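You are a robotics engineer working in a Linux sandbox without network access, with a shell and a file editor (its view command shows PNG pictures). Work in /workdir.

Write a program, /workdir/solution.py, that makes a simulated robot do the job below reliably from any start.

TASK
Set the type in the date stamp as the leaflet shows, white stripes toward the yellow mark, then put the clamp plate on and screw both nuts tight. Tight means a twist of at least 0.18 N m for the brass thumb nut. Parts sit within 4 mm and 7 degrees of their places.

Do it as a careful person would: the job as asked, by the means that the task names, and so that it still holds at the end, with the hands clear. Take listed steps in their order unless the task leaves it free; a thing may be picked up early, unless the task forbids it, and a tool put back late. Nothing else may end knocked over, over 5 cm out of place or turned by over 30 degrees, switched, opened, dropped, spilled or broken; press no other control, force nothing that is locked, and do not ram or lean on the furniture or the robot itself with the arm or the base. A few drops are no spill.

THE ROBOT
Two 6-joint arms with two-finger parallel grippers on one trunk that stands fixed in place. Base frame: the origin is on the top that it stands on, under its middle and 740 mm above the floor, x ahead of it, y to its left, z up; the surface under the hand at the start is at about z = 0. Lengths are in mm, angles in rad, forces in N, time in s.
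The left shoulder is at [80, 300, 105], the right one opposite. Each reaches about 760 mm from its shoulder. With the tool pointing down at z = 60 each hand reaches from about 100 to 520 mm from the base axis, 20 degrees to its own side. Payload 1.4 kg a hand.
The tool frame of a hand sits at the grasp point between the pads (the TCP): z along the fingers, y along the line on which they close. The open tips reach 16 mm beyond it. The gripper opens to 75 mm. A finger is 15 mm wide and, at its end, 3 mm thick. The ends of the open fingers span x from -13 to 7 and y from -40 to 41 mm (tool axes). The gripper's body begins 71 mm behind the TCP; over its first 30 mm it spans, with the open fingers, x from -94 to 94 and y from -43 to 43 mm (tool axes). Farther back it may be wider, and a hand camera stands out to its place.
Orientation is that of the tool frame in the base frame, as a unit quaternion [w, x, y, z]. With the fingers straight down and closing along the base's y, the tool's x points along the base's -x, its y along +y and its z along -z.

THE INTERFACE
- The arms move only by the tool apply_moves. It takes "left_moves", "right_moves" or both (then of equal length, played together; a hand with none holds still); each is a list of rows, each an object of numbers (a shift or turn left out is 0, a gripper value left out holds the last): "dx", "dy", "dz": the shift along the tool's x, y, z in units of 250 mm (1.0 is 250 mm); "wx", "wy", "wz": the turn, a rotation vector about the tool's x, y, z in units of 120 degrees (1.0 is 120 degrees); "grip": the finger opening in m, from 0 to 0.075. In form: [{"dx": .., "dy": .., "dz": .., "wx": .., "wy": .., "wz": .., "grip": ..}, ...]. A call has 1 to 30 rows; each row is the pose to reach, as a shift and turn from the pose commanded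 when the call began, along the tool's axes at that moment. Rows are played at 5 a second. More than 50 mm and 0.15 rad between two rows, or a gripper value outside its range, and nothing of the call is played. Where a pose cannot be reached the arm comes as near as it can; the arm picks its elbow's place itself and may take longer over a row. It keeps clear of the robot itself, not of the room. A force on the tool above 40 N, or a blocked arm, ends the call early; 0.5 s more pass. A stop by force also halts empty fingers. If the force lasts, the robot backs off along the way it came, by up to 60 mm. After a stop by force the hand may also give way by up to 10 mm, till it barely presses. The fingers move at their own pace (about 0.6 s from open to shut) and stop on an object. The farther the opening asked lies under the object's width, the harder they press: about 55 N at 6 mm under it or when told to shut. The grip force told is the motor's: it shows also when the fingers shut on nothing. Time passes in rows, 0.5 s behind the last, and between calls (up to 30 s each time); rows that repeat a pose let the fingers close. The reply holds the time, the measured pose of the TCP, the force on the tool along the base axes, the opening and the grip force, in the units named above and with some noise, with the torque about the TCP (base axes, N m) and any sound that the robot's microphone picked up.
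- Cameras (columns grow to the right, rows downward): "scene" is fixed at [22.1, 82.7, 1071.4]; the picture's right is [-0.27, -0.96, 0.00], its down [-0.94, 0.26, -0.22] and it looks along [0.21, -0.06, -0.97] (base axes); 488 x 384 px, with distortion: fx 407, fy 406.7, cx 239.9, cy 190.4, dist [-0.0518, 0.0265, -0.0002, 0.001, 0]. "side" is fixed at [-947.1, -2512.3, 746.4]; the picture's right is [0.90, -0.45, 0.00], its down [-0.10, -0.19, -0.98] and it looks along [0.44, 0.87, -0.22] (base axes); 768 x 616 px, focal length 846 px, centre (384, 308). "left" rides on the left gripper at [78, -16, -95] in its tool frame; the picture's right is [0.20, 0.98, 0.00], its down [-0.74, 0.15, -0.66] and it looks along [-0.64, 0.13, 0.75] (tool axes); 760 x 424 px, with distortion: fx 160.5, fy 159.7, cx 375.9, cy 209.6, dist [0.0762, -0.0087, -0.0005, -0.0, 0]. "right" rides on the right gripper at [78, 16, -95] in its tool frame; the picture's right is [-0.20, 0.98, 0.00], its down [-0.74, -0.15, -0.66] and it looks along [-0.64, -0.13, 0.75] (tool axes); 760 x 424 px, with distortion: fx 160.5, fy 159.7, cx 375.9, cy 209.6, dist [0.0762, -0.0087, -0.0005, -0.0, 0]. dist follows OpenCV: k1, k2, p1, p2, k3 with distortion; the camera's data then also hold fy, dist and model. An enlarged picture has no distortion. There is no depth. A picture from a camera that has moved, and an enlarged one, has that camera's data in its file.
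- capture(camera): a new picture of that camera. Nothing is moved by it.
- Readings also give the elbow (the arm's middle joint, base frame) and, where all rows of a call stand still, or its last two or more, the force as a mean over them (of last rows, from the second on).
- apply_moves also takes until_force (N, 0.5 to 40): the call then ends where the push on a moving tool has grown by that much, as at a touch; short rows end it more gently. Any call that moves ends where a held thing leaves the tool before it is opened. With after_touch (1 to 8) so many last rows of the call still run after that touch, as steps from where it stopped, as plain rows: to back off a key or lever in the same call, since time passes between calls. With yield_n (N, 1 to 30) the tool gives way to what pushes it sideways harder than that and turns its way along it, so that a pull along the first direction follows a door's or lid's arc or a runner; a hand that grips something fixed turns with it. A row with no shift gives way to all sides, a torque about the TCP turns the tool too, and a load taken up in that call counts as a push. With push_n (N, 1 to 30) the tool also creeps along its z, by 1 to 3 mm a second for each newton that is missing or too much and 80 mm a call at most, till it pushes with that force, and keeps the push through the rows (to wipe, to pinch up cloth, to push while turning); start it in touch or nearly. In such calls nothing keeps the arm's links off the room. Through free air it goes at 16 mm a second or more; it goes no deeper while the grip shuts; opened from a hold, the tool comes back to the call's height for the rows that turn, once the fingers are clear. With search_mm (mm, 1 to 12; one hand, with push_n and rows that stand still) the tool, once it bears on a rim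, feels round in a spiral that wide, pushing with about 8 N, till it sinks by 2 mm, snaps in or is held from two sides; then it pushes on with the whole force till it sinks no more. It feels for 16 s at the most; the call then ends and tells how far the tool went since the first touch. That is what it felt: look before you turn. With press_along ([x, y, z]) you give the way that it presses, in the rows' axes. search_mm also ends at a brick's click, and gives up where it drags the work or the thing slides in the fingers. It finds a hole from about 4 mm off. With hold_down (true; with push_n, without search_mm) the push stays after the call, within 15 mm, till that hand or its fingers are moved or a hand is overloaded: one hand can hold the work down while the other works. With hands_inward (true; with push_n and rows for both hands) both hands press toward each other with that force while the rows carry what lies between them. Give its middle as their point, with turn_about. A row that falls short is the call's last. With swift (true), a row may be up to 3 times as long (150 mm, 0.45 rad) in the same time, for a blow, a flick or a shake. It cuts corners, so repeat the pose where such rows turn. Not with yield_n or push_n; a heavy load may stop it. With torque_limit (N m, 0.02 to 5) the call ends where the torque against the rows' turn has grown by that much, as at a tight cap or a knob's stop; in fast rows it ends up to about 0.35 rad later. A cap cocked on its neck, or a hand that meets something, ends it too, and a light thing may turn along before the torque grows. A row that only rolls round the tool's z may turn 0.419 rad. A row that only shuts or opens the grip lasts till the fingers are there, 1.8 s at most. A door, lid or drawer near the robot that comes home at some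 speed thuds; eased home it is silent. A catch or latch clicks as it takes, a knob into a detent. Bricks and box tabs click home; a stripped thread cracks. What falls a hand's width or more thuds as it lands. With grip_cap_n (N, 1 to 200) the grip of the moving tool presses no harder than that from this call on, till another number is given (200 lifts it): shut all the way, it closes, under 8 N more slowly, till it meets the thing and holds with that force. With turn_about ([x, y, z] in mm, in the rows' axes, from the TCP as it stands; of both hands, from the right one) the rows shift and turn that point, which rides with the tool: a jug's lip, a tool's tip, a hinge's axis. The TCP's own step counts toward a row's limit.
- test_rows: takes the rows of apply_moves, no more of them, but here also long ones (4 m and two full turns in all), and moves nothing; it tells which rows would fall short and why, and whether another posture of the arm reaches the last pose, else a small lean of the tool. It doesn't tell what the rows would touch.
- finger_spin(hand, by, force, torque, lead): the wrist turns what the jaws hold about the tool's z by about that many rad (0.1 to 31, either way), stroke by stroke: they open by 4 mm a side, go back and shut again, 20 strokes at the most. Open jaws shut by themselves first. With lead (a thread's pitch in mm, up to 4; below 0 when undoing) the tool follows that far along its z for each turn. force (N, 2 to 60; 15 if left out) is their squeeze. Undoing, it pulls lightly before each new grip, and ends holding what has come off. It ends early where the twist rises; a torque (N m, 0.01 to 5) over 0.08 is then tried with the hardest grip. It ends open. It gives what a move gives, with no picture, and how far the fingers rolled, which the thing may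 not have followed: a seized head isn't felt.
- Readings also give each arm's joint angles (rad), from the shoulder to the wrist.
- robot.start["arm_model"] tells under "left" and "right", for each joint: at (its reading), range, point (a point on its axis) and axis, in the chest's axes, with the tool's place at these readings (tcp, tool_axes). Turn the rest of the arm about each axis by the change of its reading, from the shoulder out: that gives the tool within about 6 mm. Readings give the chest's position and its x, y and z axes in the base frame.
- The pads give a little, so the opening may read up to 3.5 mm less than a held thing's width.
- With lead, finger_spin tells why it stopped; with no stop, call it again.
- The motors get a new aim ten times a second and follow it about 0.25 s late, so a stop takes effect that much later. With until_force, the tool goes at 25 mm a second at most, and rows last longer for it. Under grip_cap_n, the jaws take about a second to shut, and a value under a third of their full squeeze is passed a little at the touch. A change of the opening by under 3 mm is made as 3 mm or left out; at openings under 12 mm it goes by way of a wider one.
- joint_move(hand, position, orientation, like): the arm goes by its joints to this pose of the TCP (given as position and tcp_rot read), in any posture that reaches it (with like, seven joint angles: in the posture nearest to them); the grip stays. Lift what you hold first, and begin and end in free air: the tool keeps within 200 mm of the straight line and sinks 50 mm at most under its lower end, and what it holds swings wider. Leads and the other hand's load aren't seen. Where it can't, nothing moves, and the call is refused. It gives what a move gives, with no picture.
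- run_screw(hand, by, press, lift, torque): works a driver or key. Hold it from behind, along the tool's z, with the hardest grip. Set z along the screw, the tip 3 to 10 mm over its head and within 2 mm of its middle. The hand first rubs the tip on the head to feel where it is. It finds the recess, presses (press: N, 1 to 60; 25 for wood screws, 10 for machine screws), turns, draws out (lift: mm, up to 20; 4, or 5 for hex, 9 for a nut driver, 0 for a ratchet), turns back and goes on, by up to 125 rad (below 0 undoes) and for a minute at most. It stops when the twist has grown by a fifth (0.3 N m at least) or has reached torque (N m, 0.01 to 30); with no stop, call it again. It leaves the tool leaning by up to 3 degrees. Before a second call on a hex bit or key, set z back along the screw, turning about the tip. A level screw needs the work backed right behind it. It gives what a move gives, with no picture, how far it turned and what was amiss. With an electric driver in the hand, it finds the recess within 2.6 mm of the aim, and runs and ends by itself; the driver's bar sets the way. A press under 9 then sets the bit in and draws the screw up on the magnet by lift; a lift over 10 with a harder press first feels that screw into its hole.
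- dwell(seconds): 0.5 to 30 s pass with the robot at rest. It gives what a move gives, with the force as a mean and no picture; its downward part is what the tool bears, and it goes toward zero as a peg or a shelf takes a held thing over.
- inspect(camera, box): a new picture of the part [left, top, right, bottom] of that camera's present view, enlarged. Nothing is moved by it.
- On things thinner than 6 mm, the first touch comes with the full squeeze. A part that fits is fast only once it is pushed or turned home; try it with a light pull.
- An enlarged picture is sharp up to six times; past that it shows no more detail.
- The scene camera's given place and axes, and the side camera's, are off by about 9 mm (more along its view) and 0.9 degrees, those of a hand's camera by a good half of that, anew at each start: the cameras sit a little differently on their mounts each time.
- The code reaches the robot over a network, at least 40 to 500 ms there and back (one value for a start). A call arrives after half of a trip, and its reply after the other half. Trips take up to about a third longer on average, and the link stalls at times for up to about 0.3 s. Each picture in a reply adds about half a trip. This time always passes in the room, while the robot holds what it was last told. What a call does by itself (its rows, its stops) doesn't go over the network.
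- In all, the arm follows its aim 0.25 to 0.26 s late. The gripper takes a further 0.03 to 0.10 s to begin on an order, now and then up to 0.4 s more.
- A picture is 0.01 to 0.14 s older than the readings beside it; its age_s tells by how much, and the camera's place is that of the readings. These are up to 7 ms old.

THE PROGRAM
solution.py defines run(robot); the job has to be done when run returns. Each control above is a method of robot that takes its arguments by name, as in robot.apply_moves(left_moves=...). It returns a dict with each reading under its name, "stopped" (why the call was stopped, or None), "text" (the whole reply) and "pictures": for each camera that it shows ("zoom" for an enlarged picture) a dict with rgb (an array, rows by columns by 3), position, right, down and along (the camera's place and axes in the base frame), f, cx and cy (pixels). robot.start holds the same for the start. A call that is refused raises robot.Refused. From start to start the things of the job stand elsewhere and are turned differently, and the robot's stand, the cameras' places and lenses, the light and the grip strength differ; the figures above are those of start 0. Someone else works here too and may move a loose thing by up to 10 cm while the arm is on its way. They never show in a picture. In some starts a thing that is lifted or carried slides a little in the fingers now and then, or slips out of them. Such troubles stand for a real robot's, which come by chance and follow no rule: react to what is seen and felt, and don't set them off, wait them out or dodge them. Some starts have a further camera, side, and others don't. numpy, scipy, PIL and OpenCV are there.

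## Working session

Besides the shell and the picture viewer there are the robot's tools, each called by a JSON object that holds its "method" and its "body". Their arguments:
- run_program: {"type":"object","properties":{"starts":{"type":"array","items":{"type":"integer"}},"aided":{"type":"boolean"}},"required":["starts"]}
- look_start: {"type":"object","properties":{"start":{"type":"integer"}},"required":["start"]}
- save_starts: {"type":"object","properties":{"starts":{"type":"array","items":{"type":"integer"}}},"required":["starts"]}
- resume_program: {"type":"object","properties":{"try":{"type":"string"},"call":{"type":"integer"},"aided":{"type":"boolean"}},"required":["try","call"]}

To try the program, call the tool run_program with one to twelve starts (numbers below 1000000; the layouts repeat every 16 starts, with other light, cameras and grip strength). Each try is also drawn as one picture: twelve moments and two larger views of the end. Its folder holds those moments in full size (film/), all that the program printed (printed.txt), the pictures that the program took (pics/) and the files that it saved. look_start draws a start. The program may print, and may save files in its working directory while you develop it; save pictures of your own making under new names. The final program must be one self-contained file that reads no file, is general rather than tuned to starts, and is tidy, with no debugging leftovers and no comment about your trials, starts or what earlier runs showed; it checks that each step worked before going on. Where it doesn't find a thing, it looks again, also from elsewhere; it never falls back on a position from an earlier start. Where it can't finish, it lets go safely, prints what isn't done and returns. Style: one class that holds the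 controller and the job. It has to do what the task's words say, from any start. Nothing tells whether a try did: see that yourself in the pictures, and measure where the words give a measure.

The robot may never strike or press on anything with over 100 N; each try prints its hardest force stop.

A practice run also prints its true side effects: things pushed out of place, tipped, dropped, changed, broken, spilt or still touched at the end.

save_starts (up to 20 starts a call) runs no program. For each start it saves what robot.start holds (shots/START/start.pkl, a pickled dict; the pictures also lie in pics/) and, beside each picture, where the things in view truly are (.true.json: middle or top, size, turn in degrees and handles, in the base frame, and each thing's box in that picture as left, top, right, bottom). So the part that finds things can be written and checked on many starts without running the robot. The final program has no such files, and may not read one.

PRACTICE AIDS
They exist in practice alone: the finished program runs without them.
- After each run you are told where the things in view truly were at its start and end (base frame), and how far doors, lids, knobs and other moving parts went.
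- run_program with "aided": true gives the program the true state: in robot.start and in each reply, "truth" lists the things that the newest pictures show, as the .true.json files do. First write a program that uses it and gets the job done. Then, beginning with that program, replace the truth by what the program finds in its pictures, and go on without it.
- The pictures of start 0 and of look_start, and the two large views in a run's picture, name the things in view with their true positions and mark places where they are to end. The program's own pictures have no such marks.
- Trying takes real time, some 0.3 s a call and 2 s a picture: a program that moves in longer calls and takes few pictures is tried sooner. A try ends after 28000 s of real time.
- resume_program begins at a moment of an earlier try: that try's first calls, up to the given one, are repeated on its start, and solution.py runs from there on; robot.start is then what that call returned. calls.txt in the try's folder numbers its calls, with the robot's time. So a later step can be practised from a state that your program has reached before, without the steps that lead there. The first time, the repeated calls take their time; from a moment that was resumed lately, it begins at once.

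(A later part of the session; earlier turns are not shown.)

{"method": "run_program", "body": {"starts": [1], "aided": true}}

```text
start 1: the program ran to its end; ended at 4 s after 10 calls; force stops 0; side effects: none; picture: runs/003_start1/film.png
truly, at the start (base frame, mm): type holder middle [214.0, -59.0, 24.0], turned -4.0 degrees; red word block middle [299.0, -159.0, 17.0], turned -122.0 degrees; red day block middle [301.0, -211.0, 17.0], turned -173.0 degrees; red month block middle [359.0, 27.0, 17.0], turned -131.0 degrees; red year block middle [393.0, -255.0, 17.0], turned -23.0 degrees; blue word block middle [424.0, -343.0, 17.0], turned -167.0 degrees; blue day block middle [206.0, 204.0, 17.0], turned -26.0 degrees; blue month block middle [306.0, -273.0, 17.0], turned -3.0 degrees; blue year block middle [152.0, 58.0, 17.0], turned -90.0 degrees; clamp plate middle [452.0, 30.0, 4.0], turned -103.0 degrees; brass thumb nut middle [351.0, 209.0, 7.0], turned 105.0 degrees; brass thumb nut middle [352.0, -181.0, 7.0], turned -179.0 degrees; date stamp leaflet middle [629.0, -50.0, 133.0], turned -90.0 degrees
truly, at the end (base frame, mm): type holder middle [214.0, -59.0, 24.0], turned -4.0 degrees; red word block middle [299.0, -159.0, 17.0], turned -122.0 degrees; red day block middle [301.0, -211.0, 17.0], turned -173.0 degrees; red month block middle [359.0, 27.0, 17.0], turned -131.0 degrees; red year block middle [393.0, -255.0, 17.0], turned -23.0 degrees; blue word block middle [424.0, -343.0, 17.0], turned -167.0 degrees; blue day block middle [206.0, 204.0, 17.0], turned -26.0 degrees; blue month block middle [306.0, -273.0, 17.0], turned -3.0 degrees; blue year block middle [152.0, 58.0, 17.0], turned -90.0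 degrees; clamp plate middle [452.0, 30.0, 4.0], turned -103.0 degrees; brass thumb nut middle [351.0, 209.0, 7.0], turned 105.0 degrees; brass thumb nut middle [352.0, -181.0, 7.0], turned -179.0 degrees; date stamp leaflet middle [629.0, -50.0, 133.0], turned -90.0 degrees
85, 120] {'position': array([ 73.4, 138.2, 980.1]), 'right': array([-0.5516, -0.8341,  0.    ]), 'down': array([-0.812 ,  0.537 , -0.2285]), 'along': array([ 0.1906, -0.126 , -0.9735]), 'f': 1782.5, 'cx': 758.2, 'cy': 763.3, 'age_s': 0.075, 'rgb': (385, 488, 3)}
[130, 30, 210, 100] {'position': array([ 73.4, 138.2, 980.1]), 'right': array([-0.5516, -0.8341,  0.    ]), 'down': array([-0.812 ,  0.537 , -0.2285]), 'along': array([ 0.1906, -0.126 , -0.9735]), 'f': 1778.4, 'cx': 622.3, 'cy': 870.0, 'age_s': 0.055, 'rgb': (385, 488, 3)}
[170, 20, 250, 90] {'position': array([ 73.4, 138.2, 980.1]), 'right': array([-0.5516, -0.8341,  0.    ]), 'down': array([-0.812 ,  0.537 , -0.2285]), 'along': array([ 0.1906, -0.126 , -0.9735]), 'f': 1782.5, 'cx': 406.8, 'cy': 924.8, 'age_s': 0.102, 'rgb': (385, 488, 3)}
[190, 10, 270, 80] {'position': array([ 73.4, 138.2, 980.1]), 'right': array([-0.5516, -0.8341,  0.    ]), 'down': array([-0.812 ,  0.537 , -0.2285]), 'along': array([ 0.1906, -0.126 , -0.9735]), 'f': 1782.5, 'cx': 298.2, 'cy': 979.4, 'age_s': 0.093, 'rgb': (385, 488, 3)}
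[160, 85, 240, 135] {'position': array([ 73.4, 138.2, 980.1]), 'right': array([-0.5516, -0.8341,  0.    ]), 'down': array([-0.812 ,  0.537 , -0.2285]), 'along': array([ 0.1906, -0.126 , -0.9735]), 'f': 2016.5, 'cx': 487.4, 'cy': 682.3, 'age_s': 0.073, 'rgb': (385, 488, 3)}
[190, 55, 270, 110] {'position': array([ 73.4, 138.2, 980.1]), 'right': array([-0.5516, -0.8341,  0.    ]), 'down': array([-0.812 ,  0.537 , -0.2285]), 'along': array([ 0.1906, -0.126 , -0.9735]), 'f': 2014.4, 'cx': 304.8, 'cy': 850.0, 'age_s': 0.053, 'rgb': (385, 488, 3)}
[235, 155, 310, 240] {'position': array([ 73.4, 138.2, 980.1]), 'right': array([-0.5516, -0.8341,  0.    ]), 'down': array([-0.812 ,  0.537 , -0.2285]), 'along': array([ 0.1906, -0.126 , -0.9735]), 'f': 1506.1, 'cx': 96.3, 'cy': 160.2, 'age_s': 0.11, 'rgb': (385, 488, 3)}
[160, 125, 250, 180] {'position': array([ 73.4, 138.2, 980.1]), 'right': array([-0.5516, -0.8341,  0.    ]), 'down': array([-0.812 ,  0.537 , -0.2285]), 'along': array([ 0.1906, -0.126 , -0.9735]), 'f': 1798.3, 'cx': 433.2, 'cy': 397.9, 'age_s': 0.09, 'rgb': (385, 488, 3)}
[265, 110, 325, 170] {'position': array([ 73.4, 138.2, 980.1]), 'right': array([-0.5516, -0.8341,  0.    ]), 'down': array([-0.812 ,  0.537 , -0.2285]), 'along': array([ 0.1906, -0.126 , -0.9735]), 'f': 2122.7, 'cx': -108.3, 'cy': 515.2, 'age_s': 0.081, 'rgb': (385, 488, 3)}
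6.37 times; it has an f, cx and cy of its own
```

```bash
cd /workdir; ls runs/003_start1 runs/003_start1/*; head -c 1500 runs/003_start1/printed.txt; cat runs/003_start1/calls.txt; cat > mont.py <<'E'
import sys, cv2, numpy as np
def mont(files,out,cols=3,scale=1.0):
    ims=[cv2.imread(f) if isinstance(f,str) else f for f in files]
    ims=[cv2.resize(i,None,fx=scale,fy=scale,interpolation=cv2.INTER_AREA if scale<1 else cv2.INTER_CUBIC) for i in ims]
    H=max(i.shape[0] for i in ims); W=max(i.shape[1] for i in ims)
    rows=(len(ims)+cols-1)//cols
    M=np.zeros((rows*H,cols*W,3),np.uint8)
    for j,i in enumerate(ims):
        M[(j//cols)*H:(j//cols)*H+i.shape[0],(j%cols)*W:(j%cols)*W+i.shape[1]]=i
    cv2.imwrite(out,M)
if __name__=='__main__':
    mont(sys.argv[4:],sys.argv[1],int(sys.argv[2]),float(sys.argv[3]))
E
python3 mont.py v/a.png 3 1.1 $(ls runs/003_start1/pics/*zoom*.png | tail -9)
```

```text
runs/003_start1/calls.txt
runs/003_start1/film.png
runs/003_start1/printed.txt
runs/003_start1/solution.py

runs/003_start1:
calls.txt
film
film.png
pics
printed.txt
solution.py

runs/003_start1/film:
00_0s.png
01_0s.png
02_0s.png
03_0s.png
04_0s.png
05_0s.png
06_4s.png
07_4s.png
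08_4s.png
09_4s.png
10_4s.png
11_4s.png

runs/003_start1/pics:
000_left.json
000_left.png
000_right.json
000_right.png
000_scene.json
000_scene.png
000_side.json
000_side.png
001_zoom.json
001_zoom.png
002_zoom.json
002_zoom.png
003_zoom.json
003_zoom.png
004_zoom.json
004_zoom.png
005_zoom.json
005_zoom.png
006_zoom.json
006_zoom.png
007_zoom.json
007_zoom.png
008_zoom.json
008_zoom.png
009_zoom.json
009_zoom.png
010_zoom.json
010_zoom.png
['Refused', '_answer', '_n', 'start']
[{"name": "type holder", "centre": [214.0, -59.0, 24.0], "size": [244.0, 62.0, 47.0], "yaw": -4.0, "tilt": 0, "foot_top_z": [0.0, 47.0]}, {"name": "red word block", "centre": [299.0, -159.0, 17.0], "size": [46.0, 18.0, 34.0], "yaw": -122.0, "tilt": 0, "foot_top_z": [0.0, 34.0]}, {"name": "red day block", "centre": [301.0, -211.0, 17.0], "size": [19.0, 18.0, 34.0], "yaw": -173.0, "tilt": 0, "foot_top_z": [0.0, 34.0]}, {"name": "red month block", "centre": [359.0, 27.0, 17.0], "size": [28.0, 18.0, 34.0], "yaw": -131.0, "tilt": 0, "foot_top_z": [0.0, 34.0]}, {"name": "red year block", "centre": [393.0, -255.0, 17.0], "size": [36.0, 18.0, 34.0], "yaw": -23.0, "tilt": 0, "foot_top_z": [0.0, 34.0]}, {"name": "blue word block", "centre": [424.0, -343.0, 17.0], "size": [46.0, 18.0, 34.0], "yaw": -167.0, "tilt": 0, "foot_top_z": [0.0, 34.0]}, {"name": "blue day block", "centre": [206.0, 204.0, 17.0], "size": [19.0, 18.0, 34.0], "yaw": -26.0, "tilt": 0, "foot_top_z": [0.0, 34.0]}, {"name": "blue month block", "centre": [306.0, -273.0, 17.0], "size": [28.0, 18.0, 34.0], "yaw": -3.0, "tilt": 0, "foot_top_z": [0.0, 34.0]}, {"name": "blue year block", "centre": [152.0, 58.0, 17.0], "size": [36.0, 18.0, 34.0], "yaw": -90.0, "tilt": 0, "foot_top_z": [0.0, 34.0]}, {"name": "clamp plate", "centre": [452.0, 30.0, 4.0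], "size": [244.0, 58.0, 8.0], "yaw": -103.0, "tilt": 0, "foot_top_z": [0.0, 8.0]}, {"name": "brass thumb nut", "centre": [351.0, 209.0, 7.0], 1 0.2 s inspect
2 0.6 s inspect
3 0.9 s inspect
4 1.3 s inspect
5 1.7 s inspect
6 2.1 s inspect
7 2.5 s inspect
8 2.9 s inspect
9 3.2 s inspect
10 3.6 s inspect
```

View /workdir/v/a.png

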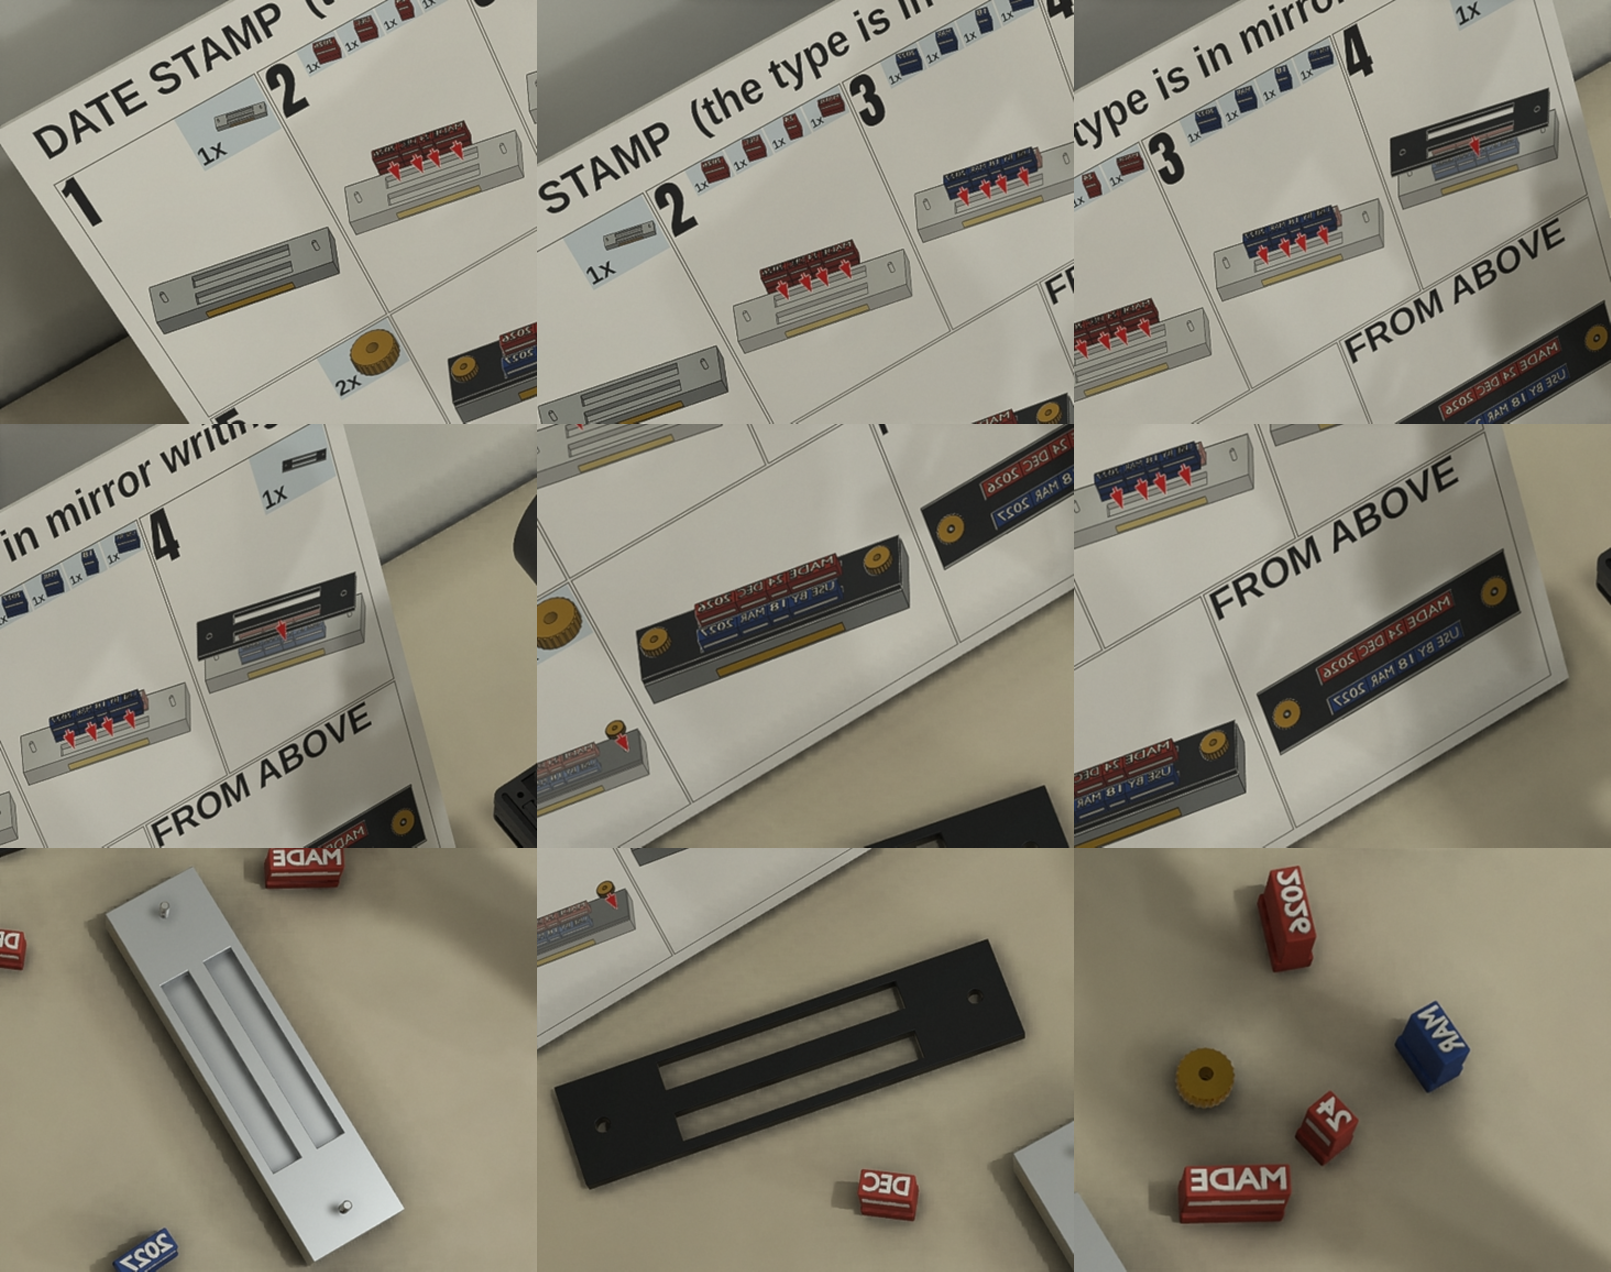

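View /workdir/runs/003_start1/film.png

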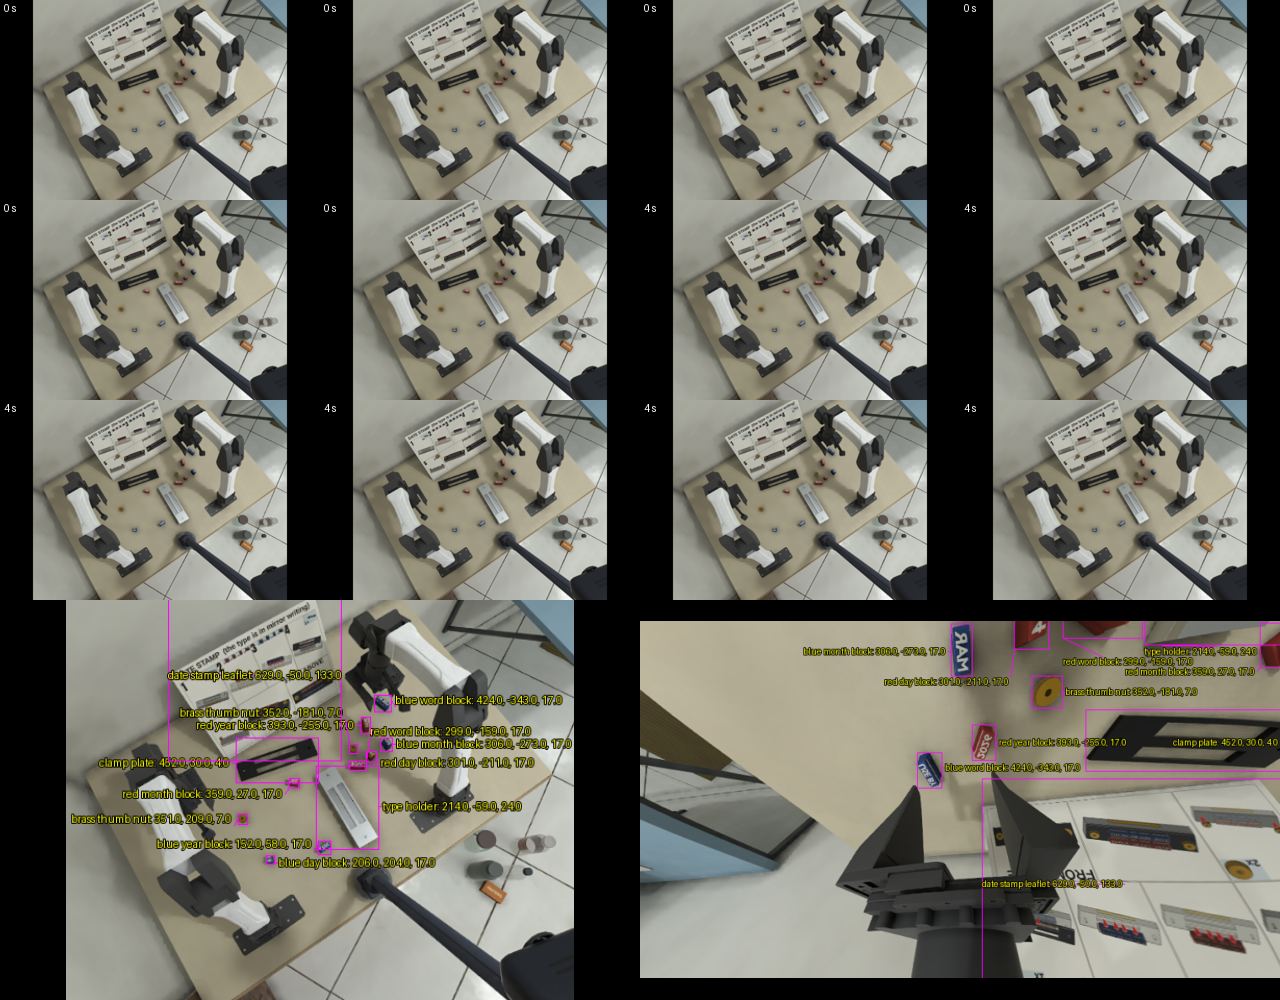

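```bash
cd /workdir
cat > dev.py <<'E'
import numpy as np, pickle, time
from scipy.spatial.transform import Rotation as Rot
def quatR(q): return Rot.from_quat([q[1],q[2],q[3],q[0]]).as_matrix()
def Rquat(R):
    q=Rot.from_matrix(R).as_quat(); return [float(q[3]),float(q[0]),float(q[1]),float(q[2])]
def expm(v): return Rot.from_rotvec(v).as_matrix()
def logm(R): return Rot.from_matrix(R).as_rotvec()
def T(R,p):
    M=np.eye(4); M[:3,:3]=R; M[:3,3]=p; return M
def Rz(a): return expm([0,0,a])
DOWN=np.diag([-1.,1,-1])
class Arm:
    def __init__(s,m,chest):
        k=[0,1,3,4,5,6]
        s.at=np.array(m['at'])[k]; s.pt=np.array(m['point'])[k]+chest; s.ax=np.array(m['axis'])[k]
        s.ax/=np.linalg.norm(s.ax,axis=1)[:,None]
        s.rng=np.array(m['range'])[k]
        U,_,V=np.linalg.svd(np.array(m['tool_axes']).T)
        s.T0=T(U@V,np.array(m['tcp'])+chest)
    def fk(s,q,jac=False):
        M=np.eye(4); A=[];P=[]
        for i in range(6):
            A.append(M[:3,:3]@s.ax[i]); P.append(M[:3,:3]@s.pt[i]+M[:3,3])
            R=expm(s.ax[i]*(q[i]-s.at[i])); M=M@T(R,s.pt[i]-R@s.pt[i])
        M=M@s.T0
        if jac:
            A=np.array(A);P=np.array(P)
            return M,np.vstack([np.cross(A,M[:3,3]-P).T,A.T]),P
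        return M
    def ik(s,M,q):
        q=np.array(q,float)
        for _ in range(60):
            F,J,_p=s.fk(q,True)
            e=np.r_[M[:3,3]-F[:3,3],200*logm(M[:3,:3]@F[:3,:3].T)]
            if np.abs(e).max()<1e-3: break
            J[3:]*=200
            d=np.linalg.solve(J.T@J+np.eye(6)*4,J.T@e); d*=min(1,.4/np.abs(d).max())
            q=np.clip(q+d,s.rng[:,0],s.rng[:,1])
        return q,np.abs(e).max()
class Dev:
    def __init__(s,robot):
        s.r=robot; s.log=[]; s.last=robot.start
        s.arm={h:Arm(robot.start['arm_model'][h],np.array([0,0,105.])) for h in('left','right')}
        s.cmd={h:s.pose(h) for h in s.arm}
        s.log.append(('start',{},robot.start,dict(s.cmd),''))
    def pose(s,h): return T(quatR(s.last[h+'_tcp_rot']),s.last[h+'_position'])
    def q(s,h): return np.array(s.last[h+'_joint angles'])[[0,1,3,4,5,6]]
    def call(s,name,tag='',**kw):
        t=time.time(); r=getattr(s.r,name)(**kw)
        if 'left_position' in r: s.last=r
        r['_wall']=time.time()-t
        s.log.append((name,kw,r,dict(s.cmd),tag)); return r
    def jmove(s,h,M,tag=''):
        s.cmd[h]=M.copy()
        return s.call('joint_move',tag,hand=h,position=[float(x) for x in M[:3,3]],orientation=Rquat(M[:3,:3]))
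    def rows(s,h,Ms,grip=None,tag='',**kw):
        rows=[]; I=np.linalg.inv(s.cmd[h])
        for M in Ms:
            D=I@M; w=logm(D[:3,:3])/np.radians(120); d=D[:3,3]/250
            row=dict(dx=d[0],dy=d[1],dz=d[2],wx=w[0],wy=w[1],wz=w[2])
            if grip is not None: row['grip']=grip/1000
            rows.append({k:float(v) for k,v in row.items()})
        s.cmd[h]=Ms[-1].copy()
        return s.call('apply_moves',tag,**{h+'_moves':rows},**kw)
    def line(s,h,M,step=30,hold=0,**kw):
        A=s.cmd[h]; w=logm(A[:3,:3].T@M[:3,:3]); d=M[:3,3]-A[:3,3]
        n=int(max(1,np.ceil(np.linalg.norm(d)/step),np.ceil(np.linalg.norm(w)/.14)))
        return s.rows(h,[T(A[:3,:3]@expm(w*k/n),A[:3,3]+d*k/n) for k in range(1,n+1)]+[M]*hold,**kw)
    def save(s): pickle.dump(s.log,open('log.pkl','wb'))
E
cat > solution.py <<'E'
import sys,os; sys.path.insert(0,'/workdir')
from dev import *
def run(robot):
    print(os.getcwd())
    d=Dev(robot); h='left'
    try:
        M=T(DOWN,[330,200,150]); r=d.jmove(h,M); print(r['text'],r.keys())
        r=d.line(h,T(DOWN,[330,200,120])); print(r['text'],r.keys(),r['pictures'].keys(),r['_wall'])
        r=d.call('dwell',seconds=2); print(r['text'],r['_wall'])
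        r=d.call('capture',camera='left'); print(r['text'],r.keys(),r['_wall'])
        r=d.call('inspect',camera='left',box=[280,60,480,260]); print(r['text'],r.keys(),r['_wall'],{k:(v.shape if k=='rgb' else v) for k,v in r['pictures']['zoom'].items()})
        r=d.call('test_rows',left_moves=[dict(dx=-1.0),dict(dx=-1.5)]); print(r)
        for ax in range(3):
            for x in (1,2,3,4,6,8,7,6,5,4,3,2,0,-2,-4,0):
                p=np.array([330,200,120.]); p[ax]+=x
                r=d.line(h,T(DOWN,p),tag='step')
                qc,_=d.arm[h].ik(d.cmd[h],d.q(h))
                print(ax,x,np.round(np.array(r[h+'_position'])-[330,200,120],1),np.round((d.q(h)-qc)*1000,0),r[h+'_contact_force'],round(r['_wall'],2),r['t'])
    finally: d.save()
E
```

```text
(no output)
```

{"method": "run_program", "body": {"starts": [1], "aided": true}}

```text
start 1: the program ran to its end; ended at 52 s after 54 calls; force stops 0; side effects: none; picture: runs/004_start1/film.png
truly, at the start (base frame, mm): type holder middle [214.0, -59.0, 24.0], turned -4.0 degrees; red word block middle [299.0, -159.0, 17.0], turned -122.0 degrees; red day block middle [301.0, -211.0, 17.0], turned -173.0 degrees; red month block middle [359.0, 27.0, 17.0], turned -131.0 degrees; red year block middle [393.0, -255.0, 17.0], turned -23.0 degrees; blue word block middle [424.0, -343.0, 17.0], turned -167.0 degrees; blue day block middle [206.0, 204.0, 17.0], turned -26.0 degrees; blue month block middle [306.0, -273.0, 17.0], turned -3.0 degrees; blue year block middle [152.0, 58.0, 17.0], turned -90.0 degrees; clamp plate middle [452.0, 30.0, 4.0], turned -103.0 degrees; brass thumb nut middle [351.0, 209.0, 7.0], turned 105.0 degrees; brass thumb nut middle [352.0, -181.0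, 7.0], turned -179.0 degrees; date stamp leaflet middle [629.0, -50.0, 133.0], turned -90.0 degrees
truly, at the end (base frame, mm): type holder middle [214.0, -59.0, 24.0], turned -4.0 degrees; red word block middle [299.0, -159.0, 17.0], turned -122.0 degrees; red day block middle [301.0, -211.0, 17.0], turned -173.0 degrees; red month block middle [359.0, 27.0, 17.0], turned -131.0 degrees; red year block middle [393.0, -255.0, 17.0], turned -23.0 degrees; blue word block middle [424.0, -343.0, 17.0], turned -167.0 degrees; blue day block middle [206.0, 204.0, 17.0], turned -26.0 degrees; blue month block middle [306.0, -273.0, 17.0], turned -3.0 degrees; blue year block middle [152.0, 58.0, 17.0], turned -90.0 degrees; clamp plate middle [452.0, 30.0, 4.0], turned -103.0 degrees; brass thumb nut middle [351.0, 209.0, 7.0], turned 105.0 degrees; brass thumb nut middle [352.0, -181.0, 7.0], turned -179.0 degrees; date stamp leaflet middle [629.0, -50.0, 133.0], turned -90.0 degrees
, 1.9] 0.75 20.3
0 0 [-2.7  0.7 -2. ] [-1.  3.  5.  5. -4. -1.] [-1.6, 0.4, -1.4] 0.85 21.2
1 1 [-2.6  0.7 -2. ] [ 2.  4.  4.  6. -4.  2.] [-2.2, 0.3, -1.4] 0.78 22.2
1 2 [-2.4  1.2 -2. ] [ 3.  5.  2.  6. -4.  2.] [-1.5, 0.3, -1.1] 1.41 23.1
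1 3 [-2.4  1.5 -1.8] [ 5.  6.  1.  6. -4.  5.] [-0.4, -1.4, -0.7] 0.75 24.1
1 4 [-2.3  1.6 -1.8] [ 7.  8. -1.  6. -4.  8.] [-0.3, -0.7, -0.6] 0.78 25.1
1 6 [-1.9  3.2 -1.9] [ 7. 10. -3.  7. -4. 11.] [2.0, -1.7, -0.1] 0.91 26.0
1 8 [-1.   5.7 -1.8] [ 6. 12. -6.  7. -4. 10.] [1.5, -2.1, 0.6] 0.9 27.0
1 7 [-1.2  5.2 -1.8] [ 5. 11. -5.  7. -4.  9.] [2.8, -1.0, 0.6] 0.81 28.0
1 6 [-1.3  5.2 -1.8] [ 2. 10. -3.  7. -4.  4.] [2.8, -0.4, -0.7] 1.69 28.9
1 5 [-1.5  4.5 -1.6] [ 1.  9. -2.  7. -4.  3.] [1.9, 0.3, -0.3] 0.79 29.9
1 4 [-1.6  4.2 -1.5] [ 0.  8. -1.  6. -4.  0.] [2.0, 0.5, -0.4] 0.91 30.9
1 3 [-1.6  4.  -1.5] [-3.  6.  1.  6. -4. -3.] [0.1, 0.6, -0.7] 0.89 31.8
1 2 [-1.4  3.7 -1.6] [-5.  5.  2.  6. -4. -6.] [0.1, 1.1, -1.0] 0.88 32.8
1 0 [-2.2  1.9 -1.5] [-4.  3.  5.  5. -4. -4.] [-0.8, 1.2, -0.9] 1.0 33.8
1 -2 [-2.6 -0.2 -1.5] [-3.  1.  7.  5. -4. -5.] [-1.9, 2.0, -2.0] 1.62 34.7
1 -4 [-3.  -1.8 -0.9] [-6. -2. 10.  4. -4. -6.] [-1.9, 1.9, -0.7] 0.9 35.7
1 0 [-2.2 -0.2 -1.1] [ 1.  3.  4.  5. -4.  4.] [1.4, -0.7, 0.9] 0.86 36.6
2 1 [-2.3 -0.5 -1. ] [ 3.  3.  8.  1. -4.  4.] [-1.8, 0.3, -0.3] 0.83 37.6
2 2 [-1.9 -0.7 -0.6] [ 3.  3. 10. -3. -4.  4.] [-1.8, 1.0, -2.7] 0.86 38.6
2 3 [-1.3 -0.7  0.2] [ 1.  3.  9. -5. -4.  4.] [0.4, -1.9, -0.6] 0.86 39.5
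2 4 [-0.6 -0.9  2. ] [ 3.  3.  6. -4. -4.  4.] [-2.9, 1.1, -1.8] 1.55 40.5
2 6 [-1.1 -1.   2.8] [ 3.  3. 10. -6. -4.  4.] [-4.8, 0.9, -3.1] 0.88 41.5
2 8 [-0.7 -1.3  5.7] [ 3.  3.  6. -5. -4.  4.] [-2.3, -0.3, -1.3] 0.8 42.4
2 7 [-0.4 -1.   5.6] [ 1.  3.  2. -2. -4.  4.] [-3.0, 0.9, -1.3] 0.84 43.4
2 6 [-0.3 -0.9  5.6] [ 1.  3. -2.  2. -4.  4.] [-3.7, 0.5, -1.6] 0.87 44.3
2 5 [-0.4 -1.2  5.6] [ 3.  3. -6.  6. -4.  4.] [0.5, -0.1, -0.5] 0.85 45.3
2 4 [-0.5 -1.4  5.6] [ 3.  3. -8.  9. -4.  4.] [0.7, -0.5, 0.3] 1.54 46.3
2 3 [-0.1 -1.6  5.5] [  3.   3. -12.  11.  -4.   4.] [0.6, -0.6, 1.0] 0.82 47.2
2 2 [ 0.  -1.3  3.9] [  3.   3. -11.  10.  -4.   4.] [1.0, -1.0, 0.8] 1.08 48.2
2 0 [-0.8 -1.3  1.6] [ 3.  3. -9. 11. -4.  4.] [2.2, -1.0, 1.2] 0.86 49.1
2 -2 [-0.6 -1.2 -0.6] [ 3.  3. -8. 10. -4.  4.] [4.0, -1.8, 2.2] 0.87 50.1
2 -4 [-0.5 -1.3 -1.8] [  3.   3. -11.  11.  -4.   4.] [1.2, -0.4, 1.1] 0.88 51.1
2 0 [-1.3 -0.9 -1.4] [ 1.  3.  4.  0. -4.  4.] [-1.9, 1.0, -1.4] 1.55 52.0
```

```bash
cd /workdir; ls runs/004_start1 runs/004_start1/pics; grep -v "^right_\|^chest" runs/004_start1/printed.txt | head -75 | cut -c1-900
```

```text
runs/004_start1:
calls.txt
film
film.png
log.pkl
pics
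printed.txt
solution.py

runs/004_start1/pics:
000_left.json
000_left.png
000_right.json
000_right.png
000_scene.json
000_scene.png
000_side.json
000_side.png
004_left.json
004_left.png
006_zoom.json
006_zoom.png
/workdir/runs/004_start1
t: 1.1
left_position: [335.1, 198.6, 149.2]
left_tcp_rot: [0.005, 0.001, 1.0, -0.004]
left_contact_force: [4.5, -1.3, 3.1]
left_moment: [-0.06, -0.06, -0.05]
left_finger_gap: 74.9
left_gripper_force: 0.0
left_joint angles: [0.307, 0.236, 0.0, 1.463, 1.431, 1.567, 0.305]
left_elbow: [138.0, 275.1, 362.0]
t: 2.0
left_position: [330.2, 199.1, 120.0]
left_tcp_rot: [-0.006, 0.002, 1.0, 0.0]
left_contact_force: [6.2, -1.7, 2.0]
left_moment: [0.0, 0.04, -0.03]
left_finger_gap: 74.9
left_gripper_force: 0.0
left_joint angles: [0.309, 0.232, 0.0, 1.588, 1.333, 1.567, 0.305]
left_elbow: [137.0, 274.9, 362.0]
left joints allow a turn about the tool's z of: [2.443, -1.745]
t: 4.8
left_position: [330.0, 199.1, 119.9]
left_tcp_rot: [-0.007, 0.002, 1.0, 0.0]
left_contact_force: [3.3, -0.8, 1.7]
left_mean force: [3.76, -1.16, 1.59]
left_moment: [-0.02, 0.06, -0.04]
left_finger_gap: 74.9
left_gripper_force: 0.1
left_joint angles: [0.309, 0.232, 0.0, 1.588, 1.333, 1.567, 0.305]
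left_elbow: [137.0, 274.9, 362.0]
taken dict_keys(['stopped', 'text', 'taken', 'truth', 'pictures', '_wall']) 1.3545811176300049
2.19 times; it has an f, cx and cy of its own dict_keys(['stopped', 'text', '2.19 times; it has an f, cx and cy of its own', 'truth', 'pictures', '_wall']) 1.4136054515838623 {'position': array([253.5, 182.9, 215.7]), 'right': array([-0.1984,  0.9801,  0.0024]), 'down': array([0.7474, 0.1498, 0.6473]), 'along': array([ 0.6341,  0.1302, -0.7623]), 'f': 351.2, 'cx': 371.6, 'cy': 311.3, 'age_s': 0.045, 'rgb': (422, 760, 3)}
{'stopped': None, 'text': 'left hand would fall short: row 1, 2 (row 1: joint 4 at its end (1 is at the shoulder); short by 139.0 mm and 0.0 rad; no clear posture reaches the last pose from here)', 'left hand would fall short': 'row 1, 2 (row 1: joint 4 at its end (1 is at the shoulder); short by 139.0 mm and 0.0 rad; no clear posture reaches the last pose from here)', 'truth': [{'name': 'type holder', 'centre': [214.0, -59.0, 24.0], 'size': [244.0, 62.0, 47.0], 'yaw': -4.0, 'tilt': 0, 'foot_top_z': [0.0, 47.0]}, {'name': 'red word block', 'centre': [299.0, -159.0, 17.0], 'size': [46.0, 18.0, 34.0], 'yaw': -122.0, 'tilt': 0, 'foot_top_z': [0.0, 34.0]}, {'name': 'red day block', 'centre': [301.0, -211.0, 17.0], 'size': [19.0, 18.0, 34.0], 'yaw': -173.0, 'tilt': 0, 'foot_top_z': [0.0, 34.0]}, {'name': 'red month block', 'centre': [359.0, 27.0, 17.0], 'size': [28.0, 18.0, 34.0], 'yaw': -131
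0 1 [ 0.1 -0.7 -0.1] [ 2.  9. -9. 11. -4. -2.] [0.9, 0.3, -0.2] 0.65 6.8
0 2 [ 0.1 -0.7 -0.1] [ 3.  6. -5. 11. -4. -1.] [1.1, -0.4, -0.4] 0.74 7.8
0 3 [ 0.2 -0.5 -0.1] [ 1.  2. -0. 10. -4. -1.] [-0.3, 0.4, -0.3] 0.73 8.7
0 4 [ 0.3 -0.6  0. ] [ 2.  0.  4.  9. -4.  0.] [-2.8, 1.4, -1.5] 0.74 9.7
0 6 [ 1.1 -0.1  0. ] [ 2. -7. 11.  7. -4.  2.] [-7.1, 0.8, -3.3] 0.77 10.6
0 8 [ 4.2 -1.1  1. ] [ 4. -8.  8.  5. -4.  4.] [-3.8, 0.5, -1.5] 1.34 11.6
0 7 [ 4.1 -1.4  1. ] [ 5. -4.  3.  6. -4.  5.] [-1.9, 0.4, -0.2] 0.69 12.6
0 6 [ 4.2 -1.3  1. ] [ 4. -0. -1.  7. -4.  2.] [-0.7, -0.2, -0.4] 0.78 13.5
0 5 [ 4.2 -1.1  0.9] [ 1.  1. -6.  8. -4.  1.] [0.8, -0.5, 0.0] 0.85 14.5
0 4 [ 3.8 -1.2  0.7] [  2.   5. -10.   9.  -4.   0.] [2.7, -1.8, 0.0] 0.79 15.4
0 3 [ 3.2 -1.2  0.2] [  1.   9. -10.   9.  -4.  -1.] [2.2, -1.7, 1.5] 0.77 16.4
0 2 [ 3.1 -1.2  0.2] [  1.  13. -15.  10.  -4.  -1.] [2.8, -1.4, 0.7] 1.25 17.4
0 0 [ 0.4 -0.8 -2.1] [  1.  18. -12.   9.  -4.  -1.] [5.0, -1.6, 1.3] 0.68 18.3
0 -2 [-1.8 -0.3 -1.4] [-1. 15. -9.  9. -4. -3.] [6.2, -1.1, 2.1] 0.81 19.3
0 -4 [-3.3 -0.2 -1.9] [ -1.  18. -11.   9.  -4.  -5.] [4.4, -1.3, 1.9] 0.75 20.3
0 0 [-2.7  0.7 -2. ] [-1.  3.  5.  5. -4. -1.] [-1.6, 0.4, -1.4] 0.85 21.2
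1 1 [-2.6  0.7 -2. ] [ 2.  4.  4.  6. -4.  2.] [-2.2, 0.3, -1.4] 0.78 22.2
1 2 [-2.4  1.2 -2. ] [ 3.  5.  2.  6. -4.  2.] [-1.5, 0.3, -1.1] 1.41 23.1
1 3 [-2.4  1.5 -1.8] [ 5.  6.  1.  6. -4.  5.] [-0.4, -1.4, -0.7] 0.75 24.1
1 4 [-2.3  1.6 -1.8] [ 7.  8. -1.  6. -4.  8.] [-0.3, -0.7, -0.6] 0.78 25.1
1 6 [-1.9  3.2 -1.9] [ 7. 10. -3.  7. -4. 11.] [2.0, -1.7, -0.1] 0.91 26.0
1 8 [-1.   5.7 -1.8] [ 6. 12. -6.  7. -4. 10.] [1.5, -2.1, 0.6] 0.9 27.0
1 7 [-1.2  5.2 -1.8] [ 5. 11. -5.  7. -4.  9.] [2.8, -1.0, 0.6] 0.81 28.0
1 6 [-1.3  5.2 -1.8] [ 2. 10. -3.  7. -4.  4.] [2.8, -0.4, -0.7] 1.69 28.9
1 5 [-1.5  4.5 -1.6] [ 1.  9. -2.  7. -4.  3.] [1.9, 0.3, -0.3] 0.79 29.9
1 4 [-1.6  4.2 -1.5] [ 0.  8. -1.  6. -4.  0.] [2.0, 0.5, -0.4] 0.91 30.9
1 3 [-1.6  4.  -1.5] [-3.  6.  1.  6. -4. -3.] [0.1, 0.6, -0.7] 0.89 31.8
1 2 [-1.4  3.7 -1.6] [-5.  5.  2.  6. -4. -6.] [0.1, 1.1, -1.0] 0.88 32.8
1 0 [-2.2  1.9 -1.5] [-4.  3.  5.  5. -4. -4.] [-0.8, 1.2, -0.9] 1.0 33.8
1 -2 [-2.6 -0.2 -1.5] [-3.  1.  7.  5. -4. -5.] [-1.9, 2.0, -2.0] 1.62 34.7
1 -4 [-3.  -1.8 -0.9] [-6. -2. 10.  4. -4. -6.] [-1.9, 1.9, -0.7] 0.9 35.7
1 0 [-2.2 -0.2 -1.1] [ 1.  3.  4.  5. -4.  4.] [1.4, -0.7, 0.9] 0.86 36.6
2 1 [-2.3 -0.5 -1. ] [ 3.  3.  8.  1. -4.  4.] [-1.8, 0.3, -0.3] 0.83 37.6
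2 2 [-1.9 -0.7 -0.6] [ 3.  3. 10. -3. -4.  4.] [-1.8, 1.0, -2.7] 0.86 38.6
2 3 [-1.3 -0.7  0.2] [ 1.  3.  9. -5. -4.  4.] [0.4, -1.9, -0.6] 0.86 39.5
2 4 [-0.6 -0.9  2. ] [ 3.  3.  6. -4. -4.  4.] [-2.9, 1.1, -1.8] 1.55 40.5
2 6 [-1.1 -1.   2.8] [ 3.  3. 10. -6. -4.  4.] [-4.8, 0.9, -3.1] 0.88 41.5
2 8 [-0.7 -1.3  5.7] [ 3.  3.  6. -5. -4.  4.] [-2.3, -0.3, -1.3] 0.8 42.4
2 7 [-0.4 -1.   5.6] [ 1.  3.  2. -2. -4.  4.] [-3.0, 0.9, -1.3] 0.84 43.4
2 6 [-0.3 -0.9  5.6] [ 1.  3. -2.  2. -4.  4.] [-3.7, 0.5, -1.6] 0.87 44.3
2 5 [-0.4 -1.2  5.6] [ 3.  3. -6.  6. -4.  4.] [0.5, -0.1, -0.5] 0.85 45.3
2 4 [-0.5 -1.4  5.6] [ 3.  3. -8.  9. -4.  4.] [0.7, -0.5, 0.3] 1.54 46.3
```

```bash
cd /workdir; cat >> dev.py <<'E'
def project(pic,P):
    P=np.asarray(P,float)-pic['position']
    z=P@pic['along']; x=P@pic['right']/z; y=P@pic['down']/z
    if 'dist' in pic:
        k1,k2,p1,p2,k3=pic['dist']; r=x*x+y*y; g=1+r*(k1+r*(k2+r*k3))
        x,y=x*g+2*p1*x*y+p2*(r+2*x*x),y*g+p1*(r+2*y*y)+2*p2*x*y
    return np.stack([pic['f']*x+pic['cx'],pic.get('fy',pic['f'])*y+pic['cy']],-1)
def zoom(d,h,P,z,tag=''):
    pic=d.call('capture',camera=h)['pictures'][h]
    u=project(pic,P); w,hh=380/z,212/z
    u=np.clip(u,[w,hh],[760-w,424-hh])
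    return d.call('inspect',tag,camera=h,box=[int(u[0]-w),int(u[1]-hh),int(u[0]+w),int(u[1]+hh)])
E
cat > solution.py <<'E'
import sys,os; sys.path.insert(0,'/workdir')
from dev import *
def run(robot):
    d=Dev(robot); h='left'
    try:
        for P,yaw,z,zm in (([206,204,17],-26,75,6),([206,204,17],-116,75,6),([206,204,17],-160,75,6),([351,209,7],0,60,6),([359,27,17],-131,75,6),([359,27,17],-41,75,6),([214,-59,24],-4,80,2),([214,-59,24],-94,80,2),([314,-66,35],-94,80,6),([314,-66,35],-4,80,6),([270,-63,24],-4,80,4),([452,30,4],-103,70,2)):
            R=Rz(np.radians(yaw))@DOWN
            p=np.array([P[0],P[1],z])-R[:,0]*25
            M=d.cmd[h].copy(); M[2,3]=130; d.line(h,M)
            d.line(h,T(R,[p[0],p[1],130])); r=d.line(h,T(R,p)); print(r[h+'_position'],p,r['stopped'])
            zoom(d,h,P,zm)
    finally: d.save()
E
```

```text
(no output)
```

{"method": "run_program", "body": {"starts": [1]}}

```text
start 1: the program ran to its end; ended at 70 s after 60 calls; force stops 0; side effects: none; picture: runs/005_start1/film.png
truly, at the start (base frame, mm): type holder middle [214.0, -59.0, 24.0], turned -4.0 degrees; red word block middle [299.0, -159.0, 17.0], turned -122.0 degrees; red day block middle [301.0, -211.0, 17.0], turned -173.0 degrees; red month block middle [359.0, 27.0, 17.0], turned -131.0 degrees; red year block middle [393.0, -255.0, 17.0], turned -23.0 degrees; blue word block middle [424.0, -343.0, 17.0], turned -167.0 degrees; blue day block middle [206.0, 204.0, 17.0], turned -26.0 degrees; blue month block middle [306.0, -273.0, 17.0], turned -3.0 degrees; blue year block middle [152.0, 58.0, 17.0], turned -90.0 degrees; clamp plate middle [452.0, 30.0, 4.0], turned -103.0 degrees; brass thumb nut middle [351.0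, 209.0, 7.0], turned 105.0 degrees; brass thumb nut middle [352.0, -181.0, 7.0], turned -179.0 degrees; date stamp leaflet middle [629.0, -50.0, 133.0], turned -90.0 degrees
truly, at the end (base frame, mm): type holder middle [214.0, -59.0, 24.0], turned -4.0 degrees; red word block middle [299.0, -159.0, 17.0], turned -122.0 degrees; red day block middle [301.0, -211.0, 17.0], turned -173.0 degrees; red month block middle [359.0, 27.0, 17.0], turned -131.0 degrees; red year block middle [393.0, -255.0, 17.0], turned -23.0 degrees; blue word block middle [424.0, -343.0, 17.0], turned -167.0 degrees; blue day block middle [206.0, 204.0, 17.0], turned -26.0 degrees; blue month block middle [306.0, -273.0, 17.0], turned -3.0 degrees; blue year block middle [152.0, 58.0, 17.0], turned -90.0 degrees; clamp plate middle [452.0, 30.0, 4.0], turned -103.0 degrees; brass thumb nut middle [351.0, 209.0, 7.0], turned 105.0 degrees; brass thumb nut middle [352.0, -181.0, 7.0], turned -179.0 degrees; date stamp leaflet middle [629.0, -50.0, 133.0], turned -90.0 degrees
[229.3, 190.9, 79.0] [228.46985116 193.04072133  75.        ] None
[195.1, 179.4, 77.2] [195.04072133 181.53014884  75.        ] None
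[182.6, 194.7, 76.8] [182.50768448 195.44949642  75.        ] None
[376.9, 208.4, 65.5] [376. 209.  60.] None
[343.6, 7.7, 77.8] [342.59852428   8.13226049  75.        ] None
[347.3, 8.1, 72.4] [377.86773951  10.59852428  75.        ] None
[243.1, 122.7, 81.6] [238.93910126 -60.74391184  80.        ] None
[214.6, 143.3, 80.9] [212.25608816 -83.93910126  80.        ] None
[233.4, 45.0, 82.3] [312.25608816 -90.93910126  80.        ] None
[261.6, 25.7, 83.4] [338.93910126 -67.74391184  80.        ] None
[253.9, 68.5, 80.6] [294.93910126 -64.74391184  80.        ] None
[351.2, -47.5, 66.3] [446.37622364   5.64074838  70.        ] None
```

```bash
cd /workdir; python3 - <<'E'
import pickle,numpy as np
L=pickle.load(open('runs/005_start1/log.pkl','rb'))
for n,kw,r,cmd,tag in L[20:]:
    if n=='apply_moves':
        print(len(kw['left_moves']),np.round(cmd['left'][:3,3]),r['left_position'],r['left_joint angles'],[l for l in r['text'].split('\n') if not l.startswith(('left_','right_','chest','t:'))])
E
python3 mont.py v/a.png 2 1 $(ls runs/005_start1/pics/*zoom*.png | head -6)
```

```text
3 [376. 209. 130.] [375.1, 209.5, 124.6] [0.248, 0.396, 0.0, 1.353, 1.407, 1.571, 0.243] ["left joints allow a turn about the tool's z of: [2.443, -1.745]"]
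17 [343.   8. 130.] [343.1, 9.7, 132.0] [0.904, 0.567, 0.0, 1.066, 1.501, 1.571, -1.37] ["left joints allow a turn about the tool's z of: [0.524, -0.175]"]
2 [343.   8.  75.] [343.6, 7.7, 77.8] [0.906, 0.562, 0.0, 1.29, 1.285, 1.571, -1.368] ["left joints allow a turn about the tool's z of: [0.524, -3.491]"]
2 [343.   8. 130.] [343.2, 10.2, 130.9] [0.904, 0.567, 0.0, 1.07, 1.499, 1.571, -1.372] ["left joints allow a turn about the tool's z of: [0.524, -0.175]"]
12 [378.  11. 130.] [346.8, 8.9, 131.1] [0.89, 0.627, 0.0, 0.972, 1.529, 1.569, -1.145] ['left hand out of reach, approached as far as the arm can: row 3 (row 3: joint 4 at its end (1 is at the shoulder); short by 4.0 mm and 0.14 rad)', "left joints allow a turn about the tool's z of: [0.873, 0.0]"]
2 [378.  11.  75.] [347.3, 8.1, 72.4] [0.892, 0.62, 0.0, 1.218, 1.3, 1.571, -1.141] ["left joints allow a turn about the tool's z of: [0.873, -3.316]"]
2 [378.  11. 130.] [346.7, 9.5, 129.4] [0.89, 0.627, 0.0, 0.981, 1.524, 1.571, -1.141] ["left joints allow a turn about the tool's z of: [0.873, 0.0]"]
6 [239. -61. 130.] [243.2, 123.5, 125.9] [0.853, 0.075, 0.0, 1.745, 1.325, 1.569, -0.534] ["left joints allow a turn about the tool's z of: [1.571, -2.793]"]
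2 [239. -61.  80.] [243.1, 122.7, 81.6] [0.857, 0.077, 0.0, 1.918, 1.133, 1.571, -0.531] ["left joints allow a turn about the tool's z of: [1.571, -2.793]"]
2 [239. -61. 130.] [242.1, 125.2, 121.1] [0.853, 0.073, 0.0, 1.766, 1.312, 1.571, -0.532] ["left joints allow a turn about the tool's z of: [1.571, -2.793]"]
12 [212. -84. 130.] [216.3, 141.8, 127.5] [0.974, -0.283, 0.0, 2.058, 1.353, 1.569, -1.965] ["left joints allow a turn about the tool's z of: [0.0, -4.363]"]
2 [212. -84.  80.] [214.6, 143.3, 80.9] [0.977, -0.281, 0.0, 2.243, 1.166, 1.571, -1.963] ["left joints allow a turn about the tool's z of: [0.0, -4.363]"]
2 [212. -84. 130.] [213.3, 146.0, 122.5] [0.974, -0.284, 0.0, 2.079, 1.354, 1.571, -1.97] ["left joints allow a turn about the tool's z of: [0.0, -4.363]"]
4 [312. -91. 130.] [231.6, 51.3, 126.8] [1.107, 0.061, 0.0, 1.754, 1.33, 1.569, -1.84] ["left joints allow a turn about the tool's z of: [0.175, -4.014]"]
2 [312. -91.  80.] [233.4, 45.0, 82.3] [1.112, 0.084, 0.0, 1.909, 1.133, 1.569, -1.836] ["left joints allow a turn about the tool's z of: [0.175, -4.014]"]
2 [312. -91. 130.] [232.6, 48.0, 121.5] [1.108, 0.08, 0.0, 1.756, 1.316, 1.569, -1.84] ["left joints allow a turn about the tool's z of: [0.175, -4.014]"]
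12 [339. -68. 130.] [260.5, 27.5, 128.6] [0.988, 0.403, 0.0, 1.323, 1.403, 1.571, -0.403] ["left joints allow a turn about the tool's z of: [1.571, -2.618]"]
2 [339. -68.  80.] [261.6, 25.7, 83.4] [0.988, 0.405, 0.0, 1.499, 1.215, 1.573, -0.401] ["left joints allow a turn about the tool's z of: [1.571, -2.618]"]
2 [339. -68. 130.] [261.1, 27.9, 127.0] [0.986, 0.407, 0.0, 1.325, 1.4, 1.573, -0.401] ["left joints allow a turn about the tool's z of: [1.571, -2.618]"]
2 [295. -65. 130.] [252.8, 69.1, 126.1] [0.937, 0.262, 0.0, 1.524, 1.358, 1.573, -0.44] ["left joints allow a turn about the tool's z of: [1.571, -2.618]"]
2 [295. -65.  80.] [253.9, 68.5, 80.6] [0.937, 0.264, 0.0, 1.702, 1.162, 1.573, -0.44] ["left joints allow a turn about the tool's z of: [1.571, -2.618]"]
2 [295. -65. 130.] [251.5, 71.8, 120.9] [0.935, 0.258, 0.0, 1.55, 1.344, 1.573, -0.442] ["left joints allow a turn about the tool's z of: [1.571, -2.618]"]
13 [446.   6. 130.] [349.5, -45.4, 129.9] [0.962, 0.649, 0.0, 0.942, 1.531, 1.571, -2.011] ['left hand out of reach, approached as far as the arm can: row 13 (row 13: joint 4, 6 at its end (1 is at the shoulder); short by 14.0 mm and 0.14 rad)', "left joints allow a turn about the tool's z of: [0.0, 0.0]"]
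2 [446.   6.  70.] [351.2, -47.5, 66.3] [0.962, 0.644, 0.0, 1.206, 1.281, 1.571, -2.011] ["left joints allow a turn about the tool's z of: [0.0, -1.396]"]
```

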